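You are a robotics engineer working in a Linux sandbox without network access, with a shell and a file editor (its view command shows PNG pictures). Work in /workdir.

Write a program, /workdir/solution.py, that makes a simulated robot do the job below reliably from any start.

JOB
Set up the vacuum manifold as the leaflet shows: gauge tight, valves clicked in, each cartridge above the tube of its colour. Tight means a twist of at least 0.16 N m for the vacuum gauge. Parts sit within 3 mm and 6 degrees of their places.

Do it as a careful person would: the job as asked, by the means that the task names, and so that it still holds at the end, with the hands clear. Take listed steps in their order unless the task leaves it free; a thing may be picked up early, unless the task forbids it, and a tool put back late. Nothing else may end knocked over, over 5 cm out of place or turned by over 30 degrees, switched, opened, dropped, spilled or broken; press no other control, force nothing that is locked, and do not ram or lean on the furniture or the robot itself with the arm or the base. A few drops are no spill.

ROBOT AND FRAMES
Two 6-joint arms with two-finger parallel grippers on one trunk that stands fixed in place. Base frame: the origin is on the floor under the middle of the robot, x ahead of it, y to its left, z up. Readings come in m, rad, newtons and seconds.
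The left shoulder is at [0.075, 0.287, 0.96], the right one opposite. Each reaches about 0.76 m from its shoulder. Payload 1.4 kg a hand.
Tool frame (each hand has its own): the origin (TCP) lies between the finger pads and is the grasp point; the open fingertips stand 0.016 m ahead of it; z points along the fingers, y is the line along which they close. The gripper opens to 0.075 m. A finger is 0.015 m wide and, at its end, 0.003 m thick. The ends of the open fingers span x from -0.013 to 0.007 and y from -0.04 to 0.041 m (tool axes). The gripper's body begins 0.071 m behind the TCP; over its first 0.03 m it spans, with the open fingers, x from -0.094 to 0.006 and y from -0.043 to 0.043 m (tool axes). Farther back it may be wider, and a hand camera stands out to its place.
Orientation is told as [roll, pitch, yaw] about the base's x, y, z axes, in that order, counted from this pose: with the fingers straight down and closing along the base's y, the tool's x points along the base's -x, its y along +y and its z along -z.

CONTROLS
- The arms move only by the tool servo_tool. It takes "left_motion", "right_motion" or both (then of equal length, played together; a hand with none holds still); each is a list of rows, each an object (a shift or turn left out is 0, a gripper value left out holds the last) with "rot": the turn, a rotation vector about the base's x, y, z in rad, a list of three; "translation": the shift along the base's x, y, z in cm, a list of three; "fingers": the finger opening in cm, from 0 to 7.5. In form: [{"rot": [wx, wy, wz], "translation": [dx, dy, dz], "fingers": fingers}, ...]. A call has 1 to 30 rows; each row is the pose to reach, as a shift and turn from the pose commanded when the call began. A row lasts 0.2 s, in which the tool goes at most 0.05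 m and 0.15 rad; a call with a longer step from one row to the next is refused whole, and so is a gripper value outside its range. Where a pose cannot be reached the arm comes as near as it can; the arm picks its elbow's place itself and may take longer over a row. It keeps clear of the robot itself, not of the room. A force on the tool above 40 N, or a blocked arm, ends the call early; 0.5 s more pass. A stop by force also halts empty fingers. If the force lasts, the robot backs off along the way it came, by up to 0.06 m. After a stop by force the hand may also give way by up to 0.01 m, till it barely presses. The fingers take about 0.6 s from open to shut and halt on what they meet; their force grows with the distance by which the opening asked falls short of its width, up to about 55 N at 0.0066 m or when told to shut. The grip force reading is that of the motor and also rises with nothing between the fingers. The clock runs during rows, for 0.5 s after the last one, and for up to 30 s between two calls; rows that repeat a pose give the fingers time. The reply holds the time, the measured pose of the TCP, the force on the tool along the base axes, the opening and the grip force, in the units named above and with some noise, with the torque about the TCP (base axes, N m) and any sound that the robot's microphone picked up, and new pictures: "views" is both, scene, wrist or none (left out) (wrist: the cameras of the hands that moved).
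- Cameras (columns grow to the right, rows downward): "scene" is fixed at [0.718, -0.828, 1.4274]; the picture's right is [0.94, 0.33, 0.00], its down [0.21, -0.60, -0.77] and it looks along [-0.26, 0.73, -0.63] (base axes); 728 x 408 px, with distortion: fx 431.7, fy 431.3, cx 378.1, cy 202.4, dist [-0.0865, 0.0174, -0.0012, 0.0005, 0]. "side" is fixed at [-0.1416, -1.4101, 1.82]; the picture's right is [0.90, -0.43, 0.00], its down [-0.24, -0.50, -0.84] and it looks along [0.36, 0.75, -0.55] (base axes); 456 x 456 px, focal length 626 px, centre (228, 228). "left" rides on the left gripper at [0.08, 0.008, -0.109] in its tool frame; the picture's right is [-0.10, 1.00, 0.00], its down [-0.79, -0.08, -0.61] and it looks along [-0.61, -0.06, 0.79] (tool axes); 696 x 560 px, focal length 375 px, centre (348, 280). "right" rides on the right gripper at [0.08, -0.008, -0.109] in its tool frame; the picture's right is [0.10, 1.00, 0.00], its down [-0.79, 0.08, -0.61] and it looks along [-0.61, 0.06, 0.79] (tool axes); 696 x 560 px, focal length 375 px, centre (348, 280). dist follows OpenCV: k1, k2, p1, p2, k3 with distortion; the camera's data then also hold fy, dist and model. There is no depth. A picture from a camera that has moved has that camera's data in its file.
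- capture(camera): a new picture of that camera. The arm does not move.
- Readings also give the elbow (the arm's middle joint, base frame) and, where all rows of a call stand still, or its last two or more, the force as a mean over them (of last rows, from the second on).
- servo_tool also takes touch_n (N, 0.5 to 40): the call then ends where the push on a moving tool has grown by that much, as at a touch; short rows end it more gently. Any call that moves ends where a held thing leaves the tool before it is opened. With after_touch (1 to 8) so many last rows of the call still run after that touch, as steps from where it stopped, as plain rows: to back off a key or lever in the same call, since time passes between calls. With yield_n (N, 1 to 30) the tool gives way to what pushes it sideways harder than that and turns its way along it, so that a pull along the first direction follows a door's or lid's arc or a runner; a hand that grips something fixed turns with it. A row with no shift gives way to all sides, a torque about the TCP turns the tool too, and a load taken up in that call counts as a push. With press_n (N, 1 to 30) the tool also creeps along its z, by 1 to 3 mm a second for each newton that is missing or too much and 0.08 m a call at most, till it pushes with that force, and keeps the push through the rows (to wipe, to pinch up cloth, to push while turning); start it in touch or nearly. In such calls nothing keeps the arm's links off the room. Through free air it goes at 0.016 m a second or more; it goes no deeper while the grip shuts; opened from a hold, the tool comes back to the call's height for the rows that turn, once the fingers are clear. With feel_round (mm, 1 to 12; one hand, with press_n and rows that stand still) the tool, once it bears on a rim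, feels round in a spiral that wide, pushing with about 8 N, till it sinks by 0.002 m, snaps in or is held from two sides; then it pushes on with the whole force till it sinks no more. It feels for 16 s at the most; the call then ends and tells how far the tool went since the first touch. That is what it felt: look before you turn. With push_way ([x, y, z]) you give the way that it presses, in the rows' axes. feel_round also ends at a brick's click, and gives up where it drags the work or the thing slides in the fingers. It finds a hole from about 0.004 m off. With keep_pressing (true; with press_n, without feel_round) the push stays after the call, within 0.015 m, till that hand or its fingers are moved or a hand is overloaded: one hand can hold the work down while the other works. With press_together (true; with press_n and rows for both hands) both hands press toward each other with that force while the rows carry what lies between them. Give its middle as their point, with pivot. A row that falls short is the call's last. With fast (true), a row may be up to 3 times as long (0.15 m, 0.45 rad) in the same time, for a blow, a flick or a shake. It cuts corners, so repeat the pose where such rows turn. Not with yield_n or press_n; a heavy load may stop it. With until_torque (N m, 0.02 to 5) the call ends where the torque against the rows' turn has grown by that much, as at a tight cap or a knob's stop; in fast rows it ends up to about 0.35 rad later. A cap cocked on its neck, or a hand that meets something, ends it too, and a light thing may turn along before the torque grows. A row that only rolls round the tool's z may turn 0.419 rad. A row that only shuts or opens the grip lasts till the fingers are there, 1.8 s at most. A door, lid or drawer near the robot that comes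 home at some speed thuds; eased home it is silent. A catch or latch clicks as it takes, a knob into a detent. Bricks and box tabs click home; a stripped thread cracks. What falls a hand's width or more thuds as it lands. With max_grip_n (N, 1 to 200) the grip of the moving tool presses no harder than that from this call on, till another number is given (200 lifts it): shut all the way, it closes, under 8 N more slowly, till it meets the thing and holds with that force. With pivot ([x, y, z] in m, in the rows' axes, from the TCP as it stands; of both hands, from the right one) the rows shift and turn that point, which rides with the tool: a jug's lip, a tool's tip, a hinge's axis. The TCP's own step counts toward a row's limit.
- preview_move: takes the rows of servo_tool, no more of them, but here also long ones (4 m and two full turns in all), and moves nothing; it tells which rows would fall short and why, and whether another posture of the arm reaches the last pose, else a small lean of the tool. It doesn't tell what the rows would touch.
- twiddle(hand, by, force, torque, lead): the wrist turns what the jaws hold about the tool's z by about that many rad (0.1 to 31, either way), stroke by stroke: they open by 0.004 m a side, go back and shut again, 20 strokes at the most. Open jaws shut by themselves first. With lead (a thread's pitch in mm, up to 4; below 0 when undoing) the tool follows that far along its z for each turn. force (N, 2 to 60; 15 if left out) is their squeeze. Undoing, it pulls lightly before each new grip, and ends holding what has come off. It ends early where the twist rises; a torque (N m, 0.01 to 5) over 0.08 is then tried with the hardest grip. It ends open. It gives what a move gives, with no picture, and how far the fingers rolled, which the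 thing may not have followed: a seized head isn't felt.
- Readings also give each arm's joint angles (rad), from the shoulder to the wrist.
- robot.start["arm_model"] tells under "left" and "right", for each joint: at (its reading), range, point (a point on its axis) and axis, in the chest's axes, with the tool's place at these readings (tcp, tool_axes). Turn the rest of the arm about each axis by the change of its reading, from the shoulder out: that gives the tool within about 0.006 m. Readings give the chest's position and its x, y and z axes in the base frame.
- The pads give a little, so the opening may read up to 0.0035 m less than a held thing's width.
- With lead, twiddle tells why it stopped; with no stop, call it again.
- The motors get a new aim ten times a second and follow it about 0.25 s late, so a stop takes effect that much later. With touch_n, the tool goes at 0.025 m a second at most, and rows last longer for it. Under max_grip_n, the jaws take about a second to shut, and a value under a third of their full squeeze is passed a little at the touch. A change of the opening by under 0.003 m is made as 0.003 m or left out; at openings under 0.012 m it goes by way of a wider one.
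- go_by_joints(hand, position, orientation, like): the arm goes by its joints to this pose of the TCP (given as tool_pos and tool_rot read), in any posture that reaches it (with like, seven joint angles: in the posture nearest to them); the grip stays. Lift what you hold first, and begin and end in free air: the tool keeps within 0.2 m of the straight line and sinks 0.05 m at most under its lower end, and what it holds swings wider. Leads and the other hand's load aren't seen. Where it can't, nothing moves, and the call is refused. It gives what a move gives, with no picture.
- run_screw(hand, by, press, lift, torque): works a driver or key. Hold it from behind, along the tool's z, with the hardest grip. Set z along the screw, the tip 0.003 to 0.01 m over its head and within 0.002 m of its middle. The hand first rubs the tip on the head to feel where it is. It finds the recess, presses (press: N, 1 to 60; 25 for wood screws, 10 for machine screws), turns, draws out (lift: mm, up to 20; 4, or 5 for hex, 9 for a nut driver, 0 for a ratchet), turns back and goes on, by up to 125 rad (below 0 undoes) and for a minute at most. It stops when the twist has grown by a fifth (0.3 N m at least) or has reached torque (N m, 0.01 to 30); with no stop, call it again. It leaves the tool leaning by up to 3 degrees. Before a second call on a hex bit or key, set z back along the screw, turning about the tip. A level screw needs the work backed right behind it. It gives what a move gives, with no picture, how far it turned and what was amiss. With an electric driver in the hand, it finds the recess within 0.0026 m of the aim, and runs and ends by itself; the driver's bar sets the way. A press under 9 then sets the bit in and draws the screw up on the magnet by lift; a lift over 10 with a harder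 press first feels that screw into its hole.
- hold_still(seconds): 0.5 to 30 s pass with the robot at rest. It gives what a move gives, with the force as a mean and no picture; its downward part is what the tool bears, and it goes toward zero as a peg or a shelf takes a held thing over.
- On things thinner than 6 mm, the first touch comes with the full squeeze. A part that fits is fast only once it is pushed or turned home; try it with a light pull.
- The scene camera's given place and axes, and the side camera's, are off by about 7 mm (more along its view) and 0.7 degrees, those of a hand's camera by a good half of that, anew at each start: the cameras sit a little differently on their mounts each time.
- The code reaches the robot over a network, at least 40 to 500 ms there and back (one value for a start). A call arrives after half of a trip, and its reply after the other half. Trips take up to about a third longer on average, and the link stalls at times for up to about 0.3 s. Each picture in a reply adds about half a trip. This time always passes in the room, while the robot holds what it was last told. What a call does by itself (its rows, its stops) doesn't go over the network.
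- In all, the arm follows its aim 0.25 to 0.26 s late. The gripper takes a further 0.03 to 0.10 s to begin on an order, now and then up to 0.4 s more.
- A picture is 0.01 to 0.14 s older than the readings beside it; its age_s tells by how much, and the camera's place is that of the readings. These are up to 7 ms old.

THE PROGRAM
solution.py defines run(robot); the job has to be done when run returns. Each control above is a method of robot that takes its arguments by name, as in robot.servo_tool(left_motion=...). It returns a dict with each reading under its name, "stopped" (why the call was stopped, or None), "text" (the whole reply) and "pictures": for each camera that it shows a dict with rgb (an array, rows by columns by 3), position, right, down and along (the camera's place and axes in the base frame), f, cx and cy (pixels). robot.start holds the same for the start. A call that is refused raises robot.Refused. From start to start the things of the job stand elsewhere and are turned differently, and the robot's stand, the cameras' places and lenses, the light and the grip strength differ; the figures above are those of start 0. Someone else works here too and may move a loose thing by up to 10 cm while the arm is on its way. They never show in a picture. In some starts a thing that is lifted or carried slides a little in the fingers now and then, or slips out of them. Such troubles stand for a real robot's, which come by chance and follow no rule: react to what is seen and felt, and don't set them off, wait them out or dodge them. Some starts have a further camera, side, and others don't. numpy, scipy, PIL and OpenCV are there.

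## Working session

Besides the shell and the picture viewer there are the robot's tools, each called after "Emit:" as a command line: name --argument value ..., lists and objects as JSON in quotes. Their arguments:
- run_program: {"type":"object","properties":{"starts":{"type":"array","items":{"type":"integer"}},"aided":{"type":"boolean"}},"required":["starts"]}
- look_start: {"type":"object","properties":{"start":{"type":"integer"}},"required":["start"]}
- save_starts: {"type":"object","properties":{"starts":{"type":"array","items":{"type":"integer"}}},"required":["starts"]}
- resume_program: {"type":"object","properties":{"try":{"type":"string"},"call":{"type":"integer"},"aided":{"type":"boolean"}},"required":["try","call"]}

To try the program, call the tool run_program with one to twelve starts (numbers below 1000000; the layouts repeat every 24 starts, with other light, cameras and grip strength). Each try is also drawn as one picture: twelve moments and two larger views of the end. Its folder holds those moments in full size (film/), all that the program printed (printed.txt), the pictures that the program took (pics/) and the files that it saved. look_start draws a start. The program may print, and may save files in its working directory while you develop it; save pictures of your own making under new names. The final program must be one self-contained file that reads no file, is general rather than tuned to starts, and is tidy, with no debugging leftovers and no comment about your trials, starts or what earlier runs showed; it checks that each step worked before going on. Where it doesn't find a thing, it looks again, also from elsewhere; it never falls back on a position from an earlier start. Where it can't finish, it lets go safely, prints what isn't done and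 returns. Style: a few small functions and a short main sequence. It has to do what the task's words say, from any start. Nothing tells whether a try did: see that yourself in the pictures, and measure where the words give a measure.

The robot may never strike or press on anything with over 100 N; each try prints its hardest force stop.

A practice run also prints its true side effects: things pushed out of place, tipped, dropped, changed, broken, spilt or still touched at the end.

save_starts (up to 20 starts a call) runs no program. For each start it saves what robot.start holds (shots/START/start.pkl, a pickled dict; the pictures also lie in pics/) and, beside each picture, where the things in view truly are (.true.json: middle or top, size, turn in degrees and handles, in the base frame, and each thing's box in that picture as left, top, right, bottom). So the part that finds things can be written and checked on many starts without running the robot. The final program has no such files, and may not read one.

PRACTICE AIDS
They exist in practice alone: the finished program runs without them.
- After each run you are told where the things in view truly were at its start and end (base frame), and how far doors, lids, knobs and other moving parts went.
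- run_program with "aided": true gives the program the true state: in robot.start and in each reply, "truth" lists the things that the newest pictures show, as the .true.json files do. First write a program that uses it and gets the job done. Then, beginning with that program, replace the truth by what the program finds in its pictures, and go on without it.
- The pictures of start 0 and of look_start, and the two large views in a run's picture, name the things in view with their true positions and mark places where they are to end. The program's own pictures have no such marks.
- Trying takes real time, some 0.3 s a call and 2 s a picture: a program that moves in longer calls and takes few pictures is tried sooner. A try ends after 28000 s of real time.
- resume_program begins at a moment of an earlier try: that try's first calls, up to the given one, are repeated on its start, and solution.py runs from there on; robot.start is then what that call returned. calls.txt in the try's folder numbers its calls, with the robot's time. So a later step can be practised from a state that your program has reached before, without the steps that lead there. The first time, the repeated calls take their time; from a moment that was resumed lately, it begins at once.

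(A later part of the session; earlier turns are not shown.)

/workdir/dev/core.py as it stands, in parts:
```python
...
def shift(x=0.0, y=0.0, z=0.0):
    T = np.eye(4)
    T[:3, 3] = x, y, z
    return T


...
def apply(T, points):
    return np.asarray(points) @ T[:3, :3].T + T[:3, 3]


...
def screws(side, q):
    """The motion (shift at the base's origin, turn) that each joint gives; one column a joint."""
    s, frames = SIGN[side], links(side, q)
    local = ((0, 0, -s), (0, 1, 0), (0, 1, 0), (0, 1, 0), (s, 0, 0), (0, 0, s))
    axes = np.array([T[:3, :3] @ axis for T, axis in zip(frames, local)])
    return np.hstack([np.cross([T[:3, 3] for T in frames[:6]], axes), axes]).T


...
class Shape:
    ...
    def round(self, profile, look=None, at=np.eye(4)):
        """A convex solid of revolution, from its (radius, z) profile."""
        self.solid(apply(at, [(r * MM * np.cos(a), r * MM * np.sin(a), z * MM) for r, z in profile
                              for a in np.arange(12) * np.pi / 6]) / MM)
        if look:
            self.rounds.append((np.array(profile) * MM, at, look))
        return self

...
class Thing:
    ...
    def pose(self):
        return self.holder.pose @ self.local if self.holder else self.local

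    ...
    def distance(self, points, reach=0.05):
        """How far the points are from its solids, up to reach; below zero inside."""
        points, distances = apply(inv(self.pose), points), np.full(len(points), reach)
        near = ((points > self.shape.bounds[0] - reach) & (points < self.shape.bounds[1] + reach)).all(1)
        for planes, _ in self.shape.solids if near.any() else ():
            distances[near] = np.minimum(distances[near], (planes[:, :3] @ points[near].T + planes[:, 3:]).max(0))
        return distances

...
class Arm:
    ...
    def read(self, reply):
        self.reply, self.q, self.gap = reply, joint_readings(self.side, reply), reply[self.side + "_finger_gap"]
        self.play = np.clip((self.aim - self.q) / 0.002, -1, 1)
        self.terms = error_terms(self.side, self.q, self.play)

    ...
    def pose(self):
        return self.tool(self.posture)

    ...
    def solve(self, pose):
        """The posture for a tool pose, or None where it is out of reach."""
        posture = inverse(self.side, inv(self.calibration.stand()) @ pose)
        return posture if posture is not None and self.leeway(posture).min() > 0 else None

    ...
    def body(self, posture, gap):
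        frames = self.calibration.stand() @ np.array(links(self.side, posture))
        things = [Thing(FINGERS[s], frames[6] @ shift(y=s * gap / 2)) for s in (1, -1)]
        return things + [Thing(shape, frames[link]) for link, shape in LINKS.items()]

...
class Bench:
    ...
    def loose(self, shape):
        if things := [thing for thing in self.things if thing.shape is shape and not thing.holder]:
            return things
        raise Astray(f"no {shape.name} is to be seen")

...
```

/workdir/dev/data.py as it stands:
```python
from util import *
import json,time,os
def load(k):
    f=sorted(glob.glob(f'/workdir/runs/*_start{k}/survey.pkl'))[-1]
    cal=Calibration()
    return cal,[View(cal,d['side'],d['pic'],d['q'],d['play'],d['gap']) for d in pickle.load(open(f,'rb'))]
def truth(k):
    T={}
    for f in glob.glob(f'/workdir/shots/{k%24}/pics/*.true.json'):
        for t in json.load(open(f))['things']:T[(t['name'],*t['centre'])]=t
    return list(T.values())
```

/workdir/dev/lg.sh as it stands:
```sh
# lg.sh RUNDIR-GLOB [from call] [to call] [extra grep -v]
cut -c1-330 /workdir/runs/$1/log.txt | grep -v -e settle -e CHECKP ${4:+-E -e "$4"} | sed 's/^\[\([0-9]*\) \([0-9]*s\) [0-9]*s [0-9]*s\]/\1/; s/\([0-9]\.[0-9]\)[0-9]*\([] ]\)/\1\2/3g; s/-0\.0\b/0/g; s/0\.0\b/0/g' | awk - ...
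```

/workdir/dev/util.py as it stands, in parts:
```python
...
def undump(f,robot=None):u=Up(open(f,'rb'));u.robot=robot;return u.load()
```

```bash
cd /workdir; for a in "6 815 835" "6 880 892" "7 850 872"; do set -- $a; echo "== $1"; bash dev/lg.sh 036_start$1 $2 $3 "lowered|line up|seated|heard|grip|in hand|stock" | cut -c1-330; done; grep -h "passed its limit" runs/036_start6/log.txt | head -2; for k in 3 4 5 6 7 11 12 19; do grep -h slid runs/036_start$k/log.txt | cut -d']' -f2- | tr '\n' ';'; echo; done
```

```text
== 6
821 inspect [0.434 0.148] -82.9 [0.5 0.8] ((tank 0.4 199) (cover 0.7 833) (rack 0.1 120) (gauge 0.7 226) (red tub 0 0) (yellow  0 0) (green t 0 0) (blue tu 0 0) (purple  0 0) (red car 0.5 212) (yellow  0.7 157) (green c 0.6 144) (blue ca 0.7 141) (purple  0.6 204) (valve 0.7 31) (valve 0.9 50) (
821 push back 55.89 85.82 [-70.8 3]
822 plan tank left 0.83 [-100 -47.5 50] 0.4 0.34
825 spot 0.6 195 [-3.9 -1.5 0] [0 0 -0.2]
830 STOP stopped in row 8 (left hand): the force on the tool passed its limit at 40 N (the readings are from after the stop); the commanded pose is now the measured one
831 TROUBLE Astray the left arm was stopped: stopped in row 8 (left hand): the force on the tool passed its limit at 40 N (the readings are from after the stop); the commanded pose is now the measured one @ play_rows<glide<slide<push_end<push_back<assemble<persist
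== 6
880 inspect [0.434 0.147] -84.1 [-0.9 -0.1] ((tank 0.6 150) (cover 0.8 804) (rack 0.1 25) (gauge 0.8 173) (red tub 0 0) (yellow  0 0) (green t 0 0) (blue tu 0 0) (purple  0 0) (red car 0.6 207) (yellow  0.9 161) (green c 0.7 153) (blue ca 0.7 152) (purple  0.5 183) (valve 0.8 28) (valve 0.9 47) (
880 push back 58.3 83.2 [-70.7 1.2]
881 plan tank left 1.29 [-100 -47.5 50] 0.5 0.72
883 spot 0.56 200 [-2 -1.5 -0] [0 0 0]
888 STOP stopped in row 5 (left hand): the force on the tool passed its limit at 40 N (the readings are from after the stop); the commanded pose is now the measured one
889 TROUBLE Astray the left arm was stopped: stopped in row 5 (left hand): the force on the tool passed its limit at 40 N (the readings are from after the stop); the commanded pose is now the measured one @ play_rows<glide<slide<push_end<push_back<assemble<persist
== 7
851   press 8
861 inspect [0.419 0.098] -89.6 [0 0.2] ((tank 0.2 490) (cover 0.7 709) (rack 0.2 224) (gauge 0.7 198) (red tub 0 0) (yellow  0 0) (green t 0 0) (blue tu 0 0) (purple  0 0) (red car 0.7 163) (yellow  0.7 127) (green c 0.7 126) (blue ca 0.7 136) (purple  0.6 179) (valve 0.8 39) (valve 0.6 27) (va
861 push back 124.13 126.31 [-125.2 1.4]
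862 plan tank left 1.18 [-100 -47.5 50] 0.4 0.69
864 spot 0.32 200 [-1.6 -0.6 0.1] [0 0 -0.2]
869 STOP stopped in row 7 (left hand): the force on the tool passed its limit at 40 N (the readings are from after the stop); the commanded pose is now the measured one
870 TROUBLE Astray the left arm was stopped: stopped in row 7 (left hand): the force on the tool passed its limit at 40 N (the readings are from after the stop); the commanded pose is now the measured one @ play_rows<glide<slide<push_end<push_back<assemble<persist
[830 2188s 3422s 329s] STOP stopped in row 8 (left hand): the force on the tool passed its limit at 40 N (the readings are from after the stop); the commanded pose is now the measured one
[831 2189s 3423s 329s] TROUBLE Astray the left arm was stopped: stopped in row 8 (left hand): the force on the tool passed its limit at 40 N (the readings are from after the stop); the commanded pose is now the measured one @ play_rows<glide<slide<push_end<push_back<assemble<persist
 slid [-100.7 1 -0] [-95.6 0.8 -0.5] [-0.176 -0.672 0.157]; slid [43.1 8.8 0.1] [33.2 12.6 -3.8] [1.2 2 -10.5]; slid [72.8 -17.8 0.1] [60.3 -25.6 -6.1] [-2.2 2.8 18.7]; slid [41.8 15.2 0] [18.3 32.9 -3.8] [1.3 3.4 -7.2]; slid [27.8 8 0] [12.3 21.1 -0.5] [1.2 2 -4.5];
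 slid [-81 -0.3 -0] [-75.9 -1.6 0.4] [-0.711 -0.813 -0.001]; slid [46 -7.9 -0] [39.4 -6.9 1.2] [0.4 1.1 11.1]; slid [52.6 17.2 0] [38.7 22.5 1.8] [-0 1.6 -13.1]; slid [24.8 -6.2 -0] [7.8 -17.3 -13.6] [-3.4 3.8 6.9]; slid [18.9 5.1 0] [6.1 18.2 1.5] [1.7 1.2 -2.5];
 slid [-152.4 1.9 0] [-144.8 2.6 0.6] [-0.2 -0.4 1.5]; slid [51.4 10.4 0.1] [35.1 14.3 1.6] [-0.7 2.2 -11.5]; slid [63.6 -15.5 0.1] [55.8 -23.3 -5.3] [-1.5 1.8 15.7]; slid [72.3 18.6 0.1] [58.8 41.4 4.8] [3.1 1.8 -15.4]; slid [66.3 -17.6 0.1] [64.8 -32.7 -5.5] [-2.7 1.6 15.3]; slid [40.8 15.2 0.1] [33.9 28.4 -6.5] [1.9 2 -9.6];
 slid [-99.2 2.1 0] [-95.1 1.3 -0] [-0.358 -0.491 0.07]; slid [44.5 -8.5 0] [32.9 -14.7 -7.6] [-2.4 1.9 11.5]; TROUBLE Astray the left arm was stopped: stopped in row 8 (left hand): the force on the tool passed its limit at 40 N (the readings are from after the stop); the commanded pose is now the measured one @ play_rows<glide<slide<push_end<push_back<assemble<persist; TROUBLE Astray the left arm was stopped: stopped in row 5 (left hand): the force on the tool passed its limit at 40 N (the readings are from after the stop); the commanded pose is now the measured one @ play_rows<glide<slide<push_end<push_back<assemble<persist; slid [61.7 15.4 -0] [38.4 33.2 2] [1.1 1.7 -12.6]; slid [50.9 -12.4 -0] [46.9 -23.8 -10.3] [-2.7 1.9 12.6]; slid [33.6 11.9 -0] [17.9 32.2 9.8] [3 0.8 -5.9];
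 slid [-144.7 -0.6 -0] [-136.8 0.3 0.3] [-0.2 -1.1 0.5]; TROUBLE Astray the left arm was stopped: stopped in row 7 (left hand): the force on the tool passed its limit at 40 N (the readings are from after the stop); the commanded pose is now the measured one @ play_rows<glide<slide<push_end<push_back<assemble<persist; slid [45.1 -9.4 0.1] [33.8 -12.2 -3.4] [-2.7 1.7 11.5]; slid [68.6 18.5 0.1] [54.5 23.4 -5.1] [1.6 2.6 -18.4]; slid [68.6 -19.4 0.1] [66.2 -34.2 -7.7] [-2.8 1.4 16.3]; slid [51.4 18.7 0] [19.4 30.3 -25.2] [1.6 7.5 -13.2]; slid [31 9.7 0] [11 29.1 -1.8] [1.2 1.9 -3.6]; slid [22.8 6.8 0] [6.5 22 -12.2] [3.4 3.9 -4.3];
 slid [-95.5 0.4 -0] [-90.7 -0.7 0.3] [0.271 -0.673 -0.793]; slid [47.3 -8.7 0] [34.8 -7.4 0.5] [1.1 2.1 11.2]; slid [68.5 19.2 0.1] [59.1 27.7 -4.8] [2.3 2 -17]; slid [43.4 -13.5 0] [19 -28.5 -5] [-1.2 3.2 7.7]; slid [26.9 -7.2 0] [17.6 -19 -8.2] [-2.3 2.4 5.8];
 slid [-95.2 0.4 -0] [-89.9 -1.9 -0.5] [-0.814 -0.555 0.293]; slid [43.5 -7.4 0.1] [39.9 -13.1 1.7] [-1.3 0.7 10]; slid [67.8 21.2 0.1] [56.7 24.5 0.3] [1.3 1.6 -17.5]; slid [33.1 -10.1 0] [12.6 -20.8 -17] [-3.1 5.3 9.4]; slid [22.2 -6.7 0] [8.1 -20 -0.5] [-1.2 1.4 3.5];
 slid [-89.6 1.7 0] [-85.2 1.4 -0.2] [-0.21 -0.539 -0.745]; slid [47.2 -11 0] [38.8 -16 -5] [-2 1.3 12]; slid [62.1 16.6 -0] [41.9 18.6 -4.7] [0.8 3.8 -15.8]; slid [30.5 -9.6 -0] [9.6 -18.4 -19.2] [-3.6 5.4 9.3]; slid [25.3 -7.2 -0] [9.5 -19.4 -6] [-1.1 2.7 4]; slid [21.6 5.8 -0] [6.9 18.9 0.8] [1 1.6 -3]; slid [20.8 -5.2 -0] [6.3 -7.4 -1] [0.8 2.1 4];
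```

```bash
cd /workdir/dev; export OMP_NUM_THREADS=1; ls ../runs/036_start6 | grep -v -E "^(fit|o0|ck|sv|stock)" ; sed -n 826,836p ../runs/036_start6/calls.txt | cut -c1-250; cat > t1.py <<'E'
from data import *
core.log=lambda *a,**k:0
import re
for r in (3,4,5,6,7,11,12,19):
    L=open(f'/workdir/runs/036_start{r}/log.txt').read().split('\n')
    for i,l in enumerate(L):
        if 'plan tank' in l and '-47.5' in l:
            n=int(L[i+1][1:].split()[0]) if 'spot' in L[i+1] else None
            if not n:continue
            res=next((m for m in L[i+2:i+9] if 'slid' in m or 'STOP' in m),'')
            b,arm,views,things,tr=undump(f'/workdir/runs/036_start{r}/fit{n:04d}.pkl')
            T=arm.pose@shift(z=BACK);q=arm.solve(T)
            if q is None:continue
            S=screws(arm.side,q);J=np.vstack([S[:3]+np.cross(S[3:].T,T[:3,3]).T,S[3:]])
            F=inv(J.T)[:3]
            print(r,n,arm.side[0],q.round(2),T[:3,2].round(2),'N/Nm',norm(F,axis=0).round(0),res.split(']',1)[-1][:60])
E
python3 t1.py
```

```text
calls.txt
film
film.png
log.txt
pics
printed.txt
solution.py
826 2179.1 s servo_tool
827 2182.5 s servo_tool
828 2185.4 s servo_tool
829 2186.4 s servo_tool
830 2188.6 s servo_tool
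831 2189.3 s go_by_joints
832 2195.7 s servo_tool
833 2196.5 s servo_tool
834 2203.0 s servo_tool
835 2203.8 s servo_tool
836 2206.2 s servo_tool
3 872 l [ 0.71  0.31  2.37  0.08  1.89 -0.89] [ 0.48  0.01 -0.88] N/Nm [3. 4. 4. 5. 1. 3.]  slid [43.1 8.8 0.1] [33.2 12.6 -3.8] [1.2 2 -10.5]
3 886 r [ 1.02  0.63  1.94  0.24  2.18 -0.53] [ 0.64 -0.07 -0.77] N/Nm [3. 4. 5. 5. 1. 3.]  slid [72.8 -17.8 0.1] [60.3 -25.6 -6.1] [-2.2 2.8 18.7]
3 901 r [1.08 0.9  1.44 0.18 2.25 0.71] [ 0.77  0.11 -0.62] N/Nm [2. 4. 7. 5. 1. 2.]  slid [41.8 15.2 0] [18.3 32.9 -3.8] [1.3 3.4 -7.2]
3 914 r [ 1.08  0.91  1.52 -0.08  2.05 -0.38] [ 0.7   0.34 -0.62] N/Nm [2. 4. 6. 4. 1. 2.]  slid [27.8 8 0] [12.3 21.1 -0.5] [1.2 2 -4.5]
4 824 l [ 0.99  0.66  1.76  0.44  1.97 -0.64] [ 0.48 -0.   -0.88] N/Nm [2. 4. 6. 4. 1. 3.]  slid [46 -7.9 -0] [39.4 -6.9 1.2] [0.4 1.1 11.1]
4 839 r [ 1.07  0.82  1.68 -0.25  1.66 -0.71] [ 0.45  0.64 -0.62] N/Nm [2. 4. 6. 4. 2. 1.]  slid [52.6 17.2 0] [38.7 22.5 1.8] [-0 1.6 -13.1]
4 855 r [ 0.92  0.59  2.   -0.08  2.24  0.72] [ 0.78 -0.01 -0.62] N/Nm [3. 4. 5. 5. 2. 3.]  slid [24.8 -6.2 -0] [7.8 -17.3 -13.6] [-3.4 3.8 6.9]
4 871 r [ 1.13  1.08  1.14  0.17  2.1  -0.3 ] [ 0.72  0.32 -0.62] N/Nm [2. 5. 9. 5. 1. 2.]  slid [18.9 5.1 0] [6.1 18.2 1.5] [1.7 1.2 -2.5]
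5 809 r [ 1.08  0.72  1.71  0.12  1.96 -0.26] [ 0.58  0.28 -0.76] N/Nm [2. 4. 6. 4. 1. 2.]  slid [51.4 10.4 0.1] [35.1 14.3 1.6] [-0.7 2.2 -11.5]
5 824 r [ 0.92  0.49  2.2   0.04  2.14 -0.66] [ 0.64 -0.06 -0.76] N/Nm [3. 4. 5. 5. 1. 3.]  slid [63.6 -15.5 0.1] [55.8 -23.3 -5.3] [-1.5 1.8 15.7]
5 838 r [ 0.94  0.65  1.95 -0.32  1.88  0.27] [ 0.67  0.4  -0.62] N/Nm [2. 4. 5. 4. 2. 2.]  slid [72.3 18.6 0.1] [58.8 41.4 4.8] [3.1 1.8 -15.4]
5 853 r [ 0.72  0.48  2.23 -0.25  2.19  0.62] [ 0.78 -0.09 -0.62] N/Nm [3. 4. 5. 5. 2. 3.]  slid [66.3 -17.6 0.1] [64.8 -32.7 -5.5] [-2.7 1.6 15.3]
5 867 l [ 0.66  0.53  2.15 -0.23  2.18  0.6 ] [ 0.77  0.13 -0.62] N/Nm [3. 4. 5. 5. 2. 3.]  slid [40.8 15.2 0.1] [33.9 28.4 -6.5] [1.9 2 -9.6]
6 809 r [ 1.13  0.78  1.66  0.37  2.2  -0.53] [ 0.64 -0.01 -0.76] N/Nm [2. 4. 6. 4. 1. 3.]  slid [44.5 -8.5 0] [32.9 -14.7 -7.6] [-2.4 1.9 11.5]
6 825 l [ 0.47  0.19  2.54 -0.01  1.84 -1.03] [ 0.47  0.06 -0.88] N/Nm [4. 5. 4. 5. 2. 4.]  STOP stopped in row 8 (left hand): the force on the tool pa
6 883 l [ 0.34  0.09  2.68 -0.15  2.07  1.51] [ 0.57  0.3  -0.76] N/Nm [4. 6. 4. 7. 2. 4.]  STOP stopped in row 5 (left hand): the force on the tool pa
6 941 r [ 1.09  0.94  1.6  -0.49  1.74  0.09] [ 0.56  0.7  -0.45] N/Nm [2. 4. 6. 4. 2. 1.]  slid [61.7 15.4 -0] [38.4 33.2 2] [1.1 1.7 -12.6]
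6 957 r [1.07 0.81 1.63 0.22 2.36 0.14] [ 0.78 -0.06 -0.62] N/Nm [2. 4. 6. 5. 1. 3.]  slid [50.9 -12.4 -0] [46.9 -23.8 -10.3] [-2.7 1.9 12.6]
6 973 r [ 1.11  1.06  1.35 -0.28  2.08  0.28] [ 0.77  0.45 -0.46] N/Nm [2. 4. 7. 4. 2. 1.]  slid [33.6 11.9 -0] [17.9 32.2 9.8] [3 0.8 -5.9]
7 864 l [ 0.56  0.27  2.46 -0.    1.82 -1.04] [ 0.48  0.   -0.88] N/Nm [4. 5. 4. 5. 1. 3.]  STOP stopped in row 7 (left hand): the force on the tool pa
7 924 r [ 1.04  0.68  1.86  0.22  2.14 -0.63] [ 0.64 -0.   -0.77] N/Nm [2. 4. 5. 4. 1. 3.]  slid [45.1 -9.4 0.1] [33.8 -12.2 -3.4] [-2.7 1.7 11.5]
7 938 l [0.5  0.25 2.49 0.01 2.14 1.71] [ 0.56  0.32 -0.77] N/Nm [4. 5. 4. 6. 1. 4.]  slid [68.6 18.5 0.1] [54.5 23.4 -5.1] [1.6 2.6 -18.4]
7 954 r [0.99 0.76 1.74 0.15 2.33 0.12] [ 0.78 -0.09 -0.62] N/Nm [2. 4. 6. 5. 1. 3.]  slid [68.6 -19.4 0.1] [66.2 -34.2 -7.7] [-2.8 1.4 16.3]
7 970 l [ 0.53  0.46  2.4  -0.46  2.09 -0.31] [ 0.77  0.12 -0.62] N/Nm [3. 5. 4. 5. 2. 3.]  slid [51.4 18.7 0] [19.4 30.3 -25.2] [1.6 7.5 -13.2]
7 984 r [ 1.    1.04  1.37 -0.3   2.03  0.28] [ 0.8   0.41 -0.45] N/Nm [2. 4. 7. 4. 2. 1.]  slid [31 9.7 0] [11 29.1 -1.8] [1.2 1.9 -3.6]
7 1001 l [ 0.57  0.64  2.26 -0.55  2.41 -0.17] [ 0.81  0.37 -0.45] N/Nm [3. 4. 5. 5. 2. 3.]  slid [22.8 6.8 0] [6.5 22 -12.2] [3.4 3.9 -4.3]
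11 785 l [ 1.13  0.87  1.41  0.3   2.   -0.19] [ 0.59 -0.26 -0.76] N/Nm [2. 4. 7. 4. 1. 2.]  slid [47.3 -8.7 0] [34.8 -7.4 0.5] [1.1 2.1 11.2]
11 799 l [ 1.    0.6   1.99  0.22  2.19 -0.54] [ 0.64  0.09 -0.77] N/Nm [3. 4. 5. 5. 1. 3.]  slid [68.5 19.2 0.1] [59.1 27.7 -4.8] [2.3 2 -17]
11 813 l [1.07 0.87 1.51 0.14 2.26 0.72] [ 0.78 -0.09 -0.62] N/Nm [2. 4. 7. 5. 1. 2.]  slid [43.4 -13.5 0] [19 -28.5 -5] [-1.2 3.2 7.7]
11 828 r [ 0.59  0.36  2.48 -0.48  2.04  0.43] [ 0.78 -0.03 -0.63] N/Nm [3. 5. 4. 5. 2. 3.]  slid [26.9 -7.2 0] [17.6 -19 -8.2] [-2.3 2.4 5.8]
12 1184 l [ 1.16  0.93  1.33  0.56  2.2  -0.49] [ 0.64  0.   -0.77] N/Nm [2. 4. 7. 5. 1. 2.]  slid [43.5 -7.4 0.1] [39.9 -13.1 1.7] [-1.3 0.7 10]
12 1199 l [ 0.85  0.48  2.06  0.33  1.98 -0.6 ] [ 0.47  0.08 -0.88] N/Nm [3. 4. 5. 4. 1. 3.]  slid [67.8 21.2 0.1] [56.7 24.5 0.3] [1.3 1.6 -17.5]
12 1214 r [ 0.84  0.5   2.24 -0.26  2.24 -0.12] [ 0.79 -0.05 -0.62] N/Nm [3. 4. 5. 5. 2. 3.]  slid [33.1 -10.1 0] [12.6 -20.8 -17] [-3.1 5.3 9.4]
12 1228 l [ 1.06  0.87  1.5   0.19  2.3  -0.  ] [ 0.79 -0.03 -0.62] N/Nm [2. 4. 7. 5. 1. 2.]  slid [22.2 -6.7 0] [8.1 -20 -0.5] [-1.2 1.4 3.5]
19 934 r [ 1.04  0.65  1.9   0.23  2.16 -0.6 ] [ 0.64 -0.02 -0.77] N/Nm [3. 4. 5. 4. 1. 3.]  slid [47.2 -11 0] [38.8 -16 -5] [-2 1.3 12]
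19 950 l [ 0.61  0.34  2.34  0.09  1.88 -0.89] [ 0.47  0.06 -0.88] N/Nm [3. 4. 4. 5. 1. 3.]  slid [62.1 16.6 -0] [41.9 18.6 -4.7] [0.8 3.8 -15.8]
19 966 r [0.97 0.67 1.91 0.   2.29 0.01] [ 0.78 -0.05 -0.63] N/Nm [2. 4. 5. 5. 1. 3.]  slid [30.5 -9.6 -0] [9.6 -18.4 -19.2] [-3.6 5.4 9.3]
19 980 l [ 0.96  0.67  1.92 -0.08  2.23 -0.08] [ 0.78 -0.03 -0.63] N/Nm [2. 4. 5. 4. 1. 3.]  slid [25.3 -7.2 -0] [9.5 -19.4 -6] [-1.1 2.7 4]
19 996 r [ 1.1   1.06  1.19  0.14  2.09 -0.31] [ 0.72  0.31 -0.62] N/Nm [2. 5. 8. 5. 1. 2.]  slid [21.6 5.8 -0] [6.9 18.9 0.8] [1 1.6 -3]
19 1010 l [ 0.96  0.73  1.76  0.2   2.1  -0.74] [ 0.64 -0.01 -0.77] N/Nm [2. 4. 6. 4. 1. 2.]  slid [20.8 -5.2 -0] [6.3 -7.4 -1] [0.8 2.1 4]
```

```bash
cd /workdir/dev; export OMP_NUM_THREADS=1; cat > t1.py <<'E'
from data import *
core.log=lambda *a,**k:0
import re
for r in (3,4,5,6,7,11,12,19):
    L=open(f'/workdir/runs/036_start{r}/log.txt').read().split('\n')
    for i,l in enumerate(L):
        if 'plan tank' in l and '-47.5' in l:
            n=int(L[i+1][1:].split()[0]) if 'spot' in L[i+1] else None
            if not n:continue
            res=next((m for m in L[i+2:i+9] if 'slid' in m or 'STOP' in m),'')
            b,arm,views,things,tr=undump(f'/workdir/runs/036_start{r}/fit{n:04d}.pkl')
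            tank=b.loose(TANK)[0];cover=[t for t in b.kit if t.shape is COVER][0]
            T=arm.pose@shift(z=BACK)
            tip=apply(inv(tank.pose)@T,(0,0,.016))
            T=shift(*(-.0475-tip[1])*tank.pose[:3,1])@T
            q=arm.solve(T)
            if q is None:continue
            pts=np.vstack([apply(p.pose,p.shape.skin) for p in arm.body(q,.002)])
            d=[(round(t.distance(pts).min()/MM),t.shape.name) for t in b.things+FURNITURE]
            print(r,n,arm.side[0],(tip/MM).round(),(tank.pose[:3,:3].T@T[:3,2]).round(2),(tank.pose[:3,:3].T@T[:3,0]).round(2),sorted(d)[:3],res.split(']',1)[-1][:45])
E
python3 t1.py
```

```text
3 872 l [-100.  -56.   52.] [ 0.    0.48 -0.88] [-1.   -0.01 -0.01] [(-3, 'tank'), (-2, 'cover'), (27, 'rack')]  slid [43.1 8.8 0.1] [33.2 12.6 -3.8] [1.2 2 
3 886 r [ 99. -58.  52.] [-0.    0.64 -0.77] [ 1.   -0.   -0.01] [(-2, 'tank'), (10, 'cover'), (27, 'rack')]  slid [72.8 -17.8 0.1] [60.3 -25.6 -6.1] [-2.
3 901 r [-99. -56.  52.] [-0.    0.78 -0.62] [-0.   -0.62 -0.78] [(-3, 'tank'), (0, 'cover'), (27, 'rack')]  slid [41.8 15.2 0] [18.3 32.9 -3.8] [1.3 3.4
3 914 r [-100.  -59.   47.] [-0.3   0.72 -0.62] [ 0.83 -0.12 -0.54] [(-3, 'tank'), (10, 'cover'), (27, 'rack')]  slid [27.8 8 0] [12.3 21.1 -0.5] [1.2 2 -4.5
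4 824 l [101. -57.  55.] [ 0.    0.48 -0.88] [-1.   -0.01 -0.  ] [(-3, 'tank'), (2, 'cover'), (24, 'gauge')]  slid [46 -7.9 -0] [39.4 -6.9 1.2] [0.4 1.1 1
4 839 r [-102.  -56.   56.] [-0.56  0.55 -0.62] [ 0.81  0.22 -0.55] [(-4, 'tank'), (6, 'cover'), (19, '')]  slid [52.6 17.2 0] [38.7 22.5 1.8] [-0 1.6 -
4 855 r [ 99. -57.  53.] [-0.    0.78 -0.62] [-0.01 -0.62 -0.78] [(-2, 'tank'), (2, 'cover'), (25, 'gauge')]  slid [24.8 -6.2 -0] [7.8 -17.3 -13.6] [-3.4 
4 871 r [-98. -55.  53.] [-0.31  0.72 -0.62] [ 0.83 -0.12 -0.55] [(-3, 'tank'), (6, 'cover'), (15, '')]  slid [18.9 5.1 0] [6.1 18.2 1.5] [1.7 1.2 -2
5 809 r [-101.  -56.   53.] [-0.26  0.59 -0.76] [ 0.86 -0.22 -0.46] [(-3, 'tank'), (2, 'cover'), (26, '')]  slid [51.4 10.4 0.1] [35.1 14.3 1.6] [-0.7 2
5 824 r [ 98. -57.  52.] [-0.01  0.64 -0.77] [ 1.   -0.   -0.01] [(-2, 'tank'), (11, 'cover'), (23, '')]  slid [63.6 -15.5 0.1] [55.8 -23.3 -5.3] [-1.
5 838 r [-99. -55.  54.] [-0.31  0.72 -0.62] [ 0.24 -0.57 -0.78] [(-4, 'tank'), (-1, 'cover'), (19, 'red cartridge')]  slid [72.3 18.6 0.1] [58.8 41.4 4.8] [3.1 1.
5 853 r [100. -56.  52.] [ 0.    0.78 -0.62] [-0.01 -0.62 -0.78] [(-3, 'tank'), (2, 'cover'), (24, 'gauge')]  slid [66.3 -17.6 0.1] [64.8 -32.7 -5.5] [-2.
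5 867 l [-101.  -55.   53.] [ 0.    0.78 -0.62] [ 0.   -0.62 -0.78] [(-2, 'tank'), (4, 'cover'), (30, 'rack')]  slid [40.8 15.2 0.1] [33.9 28.4 -6.5] [1.9 2
6 809 r [101. -57.  51.] [-0.    0.64 -0.76] [ 1. -0. -0.] [(-2, 'tank'), (12, 'cover'), (22, '')]  slid [44.5 -8.5 0] [32.9 -14.7 -7.6] [-2.4 1
6 825 l [-100.  -59.   49.] [-0.01  0.47 -0.88] [-1. -0.  0.] [(-3, 'tank'), (0, 'cover'), (21, 'yellow cartridge')]  STOP stopped in row 8 (left hand): the force
6 883 l [-100.  -56.   53.] [-0.25  0.6  -0.76] [ 0.87 -0.21 -0.45] [(-3, 'tank'), (0, 'cover'), (24, '')]  STOP stopped in row 5 (left hand): the force
6 941 r [-100.  -52.   54.] [-0.64  0.62 -0.45] [ 0.32 -0.31 -0.89] [(-4, 'tank'), (-1, 'cover'), (21, 'red cartridge')]  slid [61.7 15.4 -0] [38.4 33.2 2] [1.1 1.7 -
6 957 r [101. -54.  49.] [ 0.    0.78 -0.62] [ 0.72 -0.44 -0.54] [(-3, 'tank'), (5, 'cover'), (29, 'rack')]  slid [50.9 -12.4 -0] [46.9 -23.8 -10.3] [-2.
6 973 r [-95. -54.  48.] [-0.34  0.82 -0.46] [ 0.19 -0.42 -0.89] [(-3, 'tank'), (8, 'cover'), (20, '')]  slid [33.6 11.9 -0] [17.9 32.2 9.8] [3 0.8 -
7 864 l [-100.  -59.   50.] [ 0.    0.48 -0.88] [-1.   -0.01 -0.01] [(-3, 'cover'), (-3, 'tank'), (19, 'yellow cartridge')]  STOP stopped in row 7 (left hand): the force
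7 924 r [ 98. -57.  53.] [-0.01  0.64 -0.77] [ 1.   -0.   -0.01] [(-2, 'tank'), (8, 'cover'), (21, '')]  slid [45.1 -9.4 0.1] [33.8 -12.2 -3.4] [-2.7
7 938 l [-100.  -57.   50.] [-0.24  0.59 -0.77] [ 0.87 -0.21 -0.44] [(-3, 'cover'), (-3, 'tank'), (29, 'rack')]  slid [68.6 18.5 0.1] [54.5 23.4 -5.1] [1.6 2
7 954 r [ 96. -58.  52.] [-0.01  0.78 -0.63] [ 0.71 -0.43 -0.55] [(-3, 'tank'), (2, 'cover'), (27, 'purple cartridge')]  slid [68.6 -19.4 0.1] [66.2 -34.2 -7.7] [-2.
7 970 l [-98. -56.  52.] [ 0.    0.78 -0.62] [-0.71 -0.43 -0.55] [(-3, 'tank'), (3, 'cover'), (28, 'rack')]  slid [51.4 18.7 0] [19.4 30.3 -25.2] [1.6 7.
7 984 r [-102.  -56.   56.] [-0.35  0.82 -0.45] [ 0.17 -0.42 -0.89] [(-3, 'tank'), (3, 'cover'), (27, '')]  slid [31 9.7 0] [11 29.1 -1.8] [1.2 1.9 -3.6
7 1001 l [-99. -59.  51.] [-0.35  0.82 -0.45] [-0.53 -0.57 -0.62] [(-2, 'tank'), (-1, 'cover'), (29, 'rack')]  slid [22.8 6.8 0] [6.5 22 -12.2] [3.4 3.9 -4
11 785 l [101. -58.  55.] [ 0.26  0.59 -0.76] [-0.86 -0.22 -0.46] [(-3, 'tank'), (0, 'cover'), (25, 'gauge')]  slid [47.3 -8.7 0] [34.8 -7.4 0.5] [1.1 2.1 
11 799 l [-100.  -58.   52.] [ 0.    0.64 -0.77] [-1.  0. -0.] [(-2, 'tank'), (10, 'cover'), (27, '')]  slid [68.5 19.2 0.1] [59.1 27.7 -4.8] [2.3 2
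11 813 l [ 99. -55.  50.] [ 0.    0.79 -0.62] [-0.   -0.62 -0.79] [(-2, 'tank'), (3, 'cover'), (26, 'gauge')]  slid [43.4 -13.5 0] [19 -28.5 -5] [-1.2 3.2 
11 828 r [101. -57.  48.] [-0.    0.78 -0.63] [ 0.01 -0.63 -0.78] [(-3, 'tank'), (2, 'cover'), (24, 'gauge')]  slid [26.9 -7.2 0] [17.6 -19 -8.2] [-2.3 2.4
12 1184 l [101. -58.  54.] [ 0.01  0.64 -0.77] [-1.   -0.   -0.01] [(-2, 'tank'), (8, 'cover'), (17, '')]  slid [43.5 -7.4 0.1] [39.9 -13.1 1.7] [-1.3 
12 1199 l [-100.  -57.   54.] [ 0.01  0.47 -0.88] [-1.   -0.   -0.01] [(-3, 'tank'), (-1, 'cover'), (30, 'rack')]  slid [67.8 21.2 0.1] [56.7 24.5 0.3] [1.3 1.
12 1214 r [ 99. -56.  53.] [-0.01  0.79 -0.62] [ 0.72 -0.43 -0.55] [(-3, 'tank'), (3, 'cover'), (30, 'rack')]  slid [33.1 -10.1 0] [12.6 -20.8 -17] [-3.1 5
12 1228 l [102. -58.  56.] [ 0.01  0.79 -0.62] [-0.71 -0.43 -0.55] [(-3, 'tank'), (1, 'cover'), (31, 'rack')]  slid [22.2 -6.7 0] [8.1 -20 -0.5] [-1.2 1.4 
19 934 r [101. -55.  53.] [-0.    0.64 -0.77] [ 1.   -0.   -0.01] [(-2, 'tank'), (8, 'cover'), (21, '')]  slid [47.2 -11 0] [38.8 -16 -5] [-2 1.3 12]
19 950 l [-103.  -55.   49.] [ 0.    0.48 -0.88] [-1.   -0.01 -0.01] [(-3, 'cover'), (-3, 'tank'), (26, 'yellow cartridge')]  slid [62.1 16.6 -0] [41.9 18.6 -4.7] [0.8 3.
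19 966 r [103. -57.  50.] [-0.    0.78 -0.63] [ 0.72 -0.44 -0.54] [(-3, 'tank'), (2, 'cover'), (26, 'rack')]  slid [30.5 -9.6 -0] [9.6 -18.4 -19.2] [-3.6 
19 980 l [100. -55.  52.] [ 0.    0.78 -0.62] [-0.71 -0.44 -0.55] [(-3, 'tank'), (3, 'cover'), (26, 'rack')]  slid [25.3 -7.2 -0] [9.5 -19.4 -6] [-1.1 2.7
19 996 r [-99. -55.  52.] [-0.31  0.72 -0.62] [ 0.83 -0.12 -0.55] [(-3, 'tank'), (7, 'cover'), (22, '')]  slid [21.6 5.8 -0] [6.9 18.9 0.8] [1 1.6 -3]
19 1010 l [ 98. -55.  52.] [ 0.    0.64 -0.76] [-1.   -0.01 -0.01] [(-2, 'tank'), (10, 'cover'), (27, 'rack')]  slid [20.8 -5.2 -0] [6.3 -7.4 -1] [0.8 2.1 4
```

```bash
cd /workdir; bash dev/lg.sh 036_start19 285 460 "lowered|line up|heard|in hand|stock|found" | cut -c1-260; sed -n 300,316p runs/036_start19/calls.txt | tr '\n' ';'; grep -h -c "left the tool" runs/036_start*/log.txt | tr '\n' ' '; grep -h "twist" runs/036_start5/log.txt | cut -c1-160
```

```text
288 twist 0.8 [0.03 0] [0 0] 34.4 [-3.6 -3.6 0.6]
293 twist 1.19 [0.03 0] [0 0] 34.8 [-3.5 -3.4 1.5]
298 twist 1.59 [0.03 0] [0 0] 34.8 [-3.4 -3.2 1.4]
303 twist 1.99 [0.03 0] [0 0] 34.4 [-3.2 -3.8 1.5]
308 twist 2.39 [0.03 0] [0 0.1] 34.8 [-2.5 -3 1.7]
313 STOP stopped in row 4 (left hand): the held thing left the tool; the commanded pose is now the measured one
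314 TROUBLE Astray the left arm was stopped: stopped in row 4 (left hand): the held thing left the tool; the commanded pose is now the measured one @ play_rows<glide<twists<screw<mount<assemble<persist
363 plan gauge right 0.26 [0 0 22] 0.18 0.075
365 spot 0.84 142 [-0.6 1.8 0] [0 0 0]
369 grip 34.4 [-0.165 -0.9 0.3]
369 stroke 30 15
378 STOP stopped in row 15 (right hand): the held thing left the tool; the commanded pose is now the measured one
379 TROUBLE Astray the right arm was stopped: stopped in row 15 (right hand): the held thing left the tool; the commanded pose is now the measured one @ play_rows<glide<twists<screw<mount<assemble<persist
430 plan gauge right 0.21 [0 0 22] 0.082 0.13
432 spot 0.71 135 [1.3 -2.3 -0] [0 0 0]
435 grip 34.2 [0.223 -0.4 0.7]
435 stroke 31 16
447 twist 0 [0.06 0] [0.34 0.4] 34.6 [-0.2 -1.9 1.8]
454 seated gauge True 0.65 143 [0.135 0.2 -0.6] [-0.2 -0.3 -0]
454 plan valve left 2.65 [0 0 24] 0.33 1.77
457 spot 0.83 41 [1.2 -0.6 0] [-0 -0 0.1]
300 851.0 s servo_tool;301 853.0 s servo_tool;302 856.5 s servo_tool;303 860.1 s servo_tool;304 861.7 s servo_tool;305 867.7 s servo_tool;306 869.7 s servo_tool;307 873.1 s servo_tool;308 876.6 s servo_tool;309 878.0 s servo_tool;310 884.0 s servo_tool;311 886.1 s servo_tool;312 890.2 s servo_tool;313 893.0 s servo_tool;314 894.0 s go_by_joints;315 895.0 s servo_tool;316 896.4 s servo_tool;0 0 0 0 5 1 0 0 0 0 [338 878s 1410s 149s] twist 0 [0.03 0.01] [0.02 0.06] 35 [-1.9 -2 0.8]
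[343 892s 1432s 149s] twist 0.3 [0.03 0.01] [0.06 0.07] 35 [-2.8 -3.3 2.6]
[348 905s 1453s 149s] twist 0.6 [0.03 0.01] [0.02 0.09] 34.7 [-3 -3.1 -2.3]
[353 918s 1474s 149s] twist 0.91 [0.03 0.01] [0.06 0.04] 34.7 [-3 -2.6 -0.9]
[358 932s 1496s 149s] twist 1.21 [0.03 0.01] [0.04 0.03] 34.7 [-3.1 -2.6 -0.1]
[363 945s 1518s 149s] twist 1.51 [0.03 0.01] [0.02 0.05] 34.7 [-3.3 -2.9 1.5]
[368 958s 1540s 149s] twist 1.81 [0.03 0.01] [0.04 0.08] 34.7 [-2.7 -1.5 0.6]
[373 972s 1563s 149s] twist 2.12 [0.03 0.01] [-0.01 0.05] 34.7 [-3.2 -2.9 0.4]
[378 985s 1586s 150s] twist 2.42 [0.03 0.01] [0.02 0.06] 34.7 [-2.8 -2.3 0.7]
[383 999s 1607s 150s] twist 2.72 [0.03 0.01] [0.07 0.39] 34.7 [-2.7 -1.8 1.8]
[388 1012s 1625s 150s] twist 3.02 [0.03 0.01] [0.25 0.36] 34.7 [-2.8 -2.2 1.9]
```

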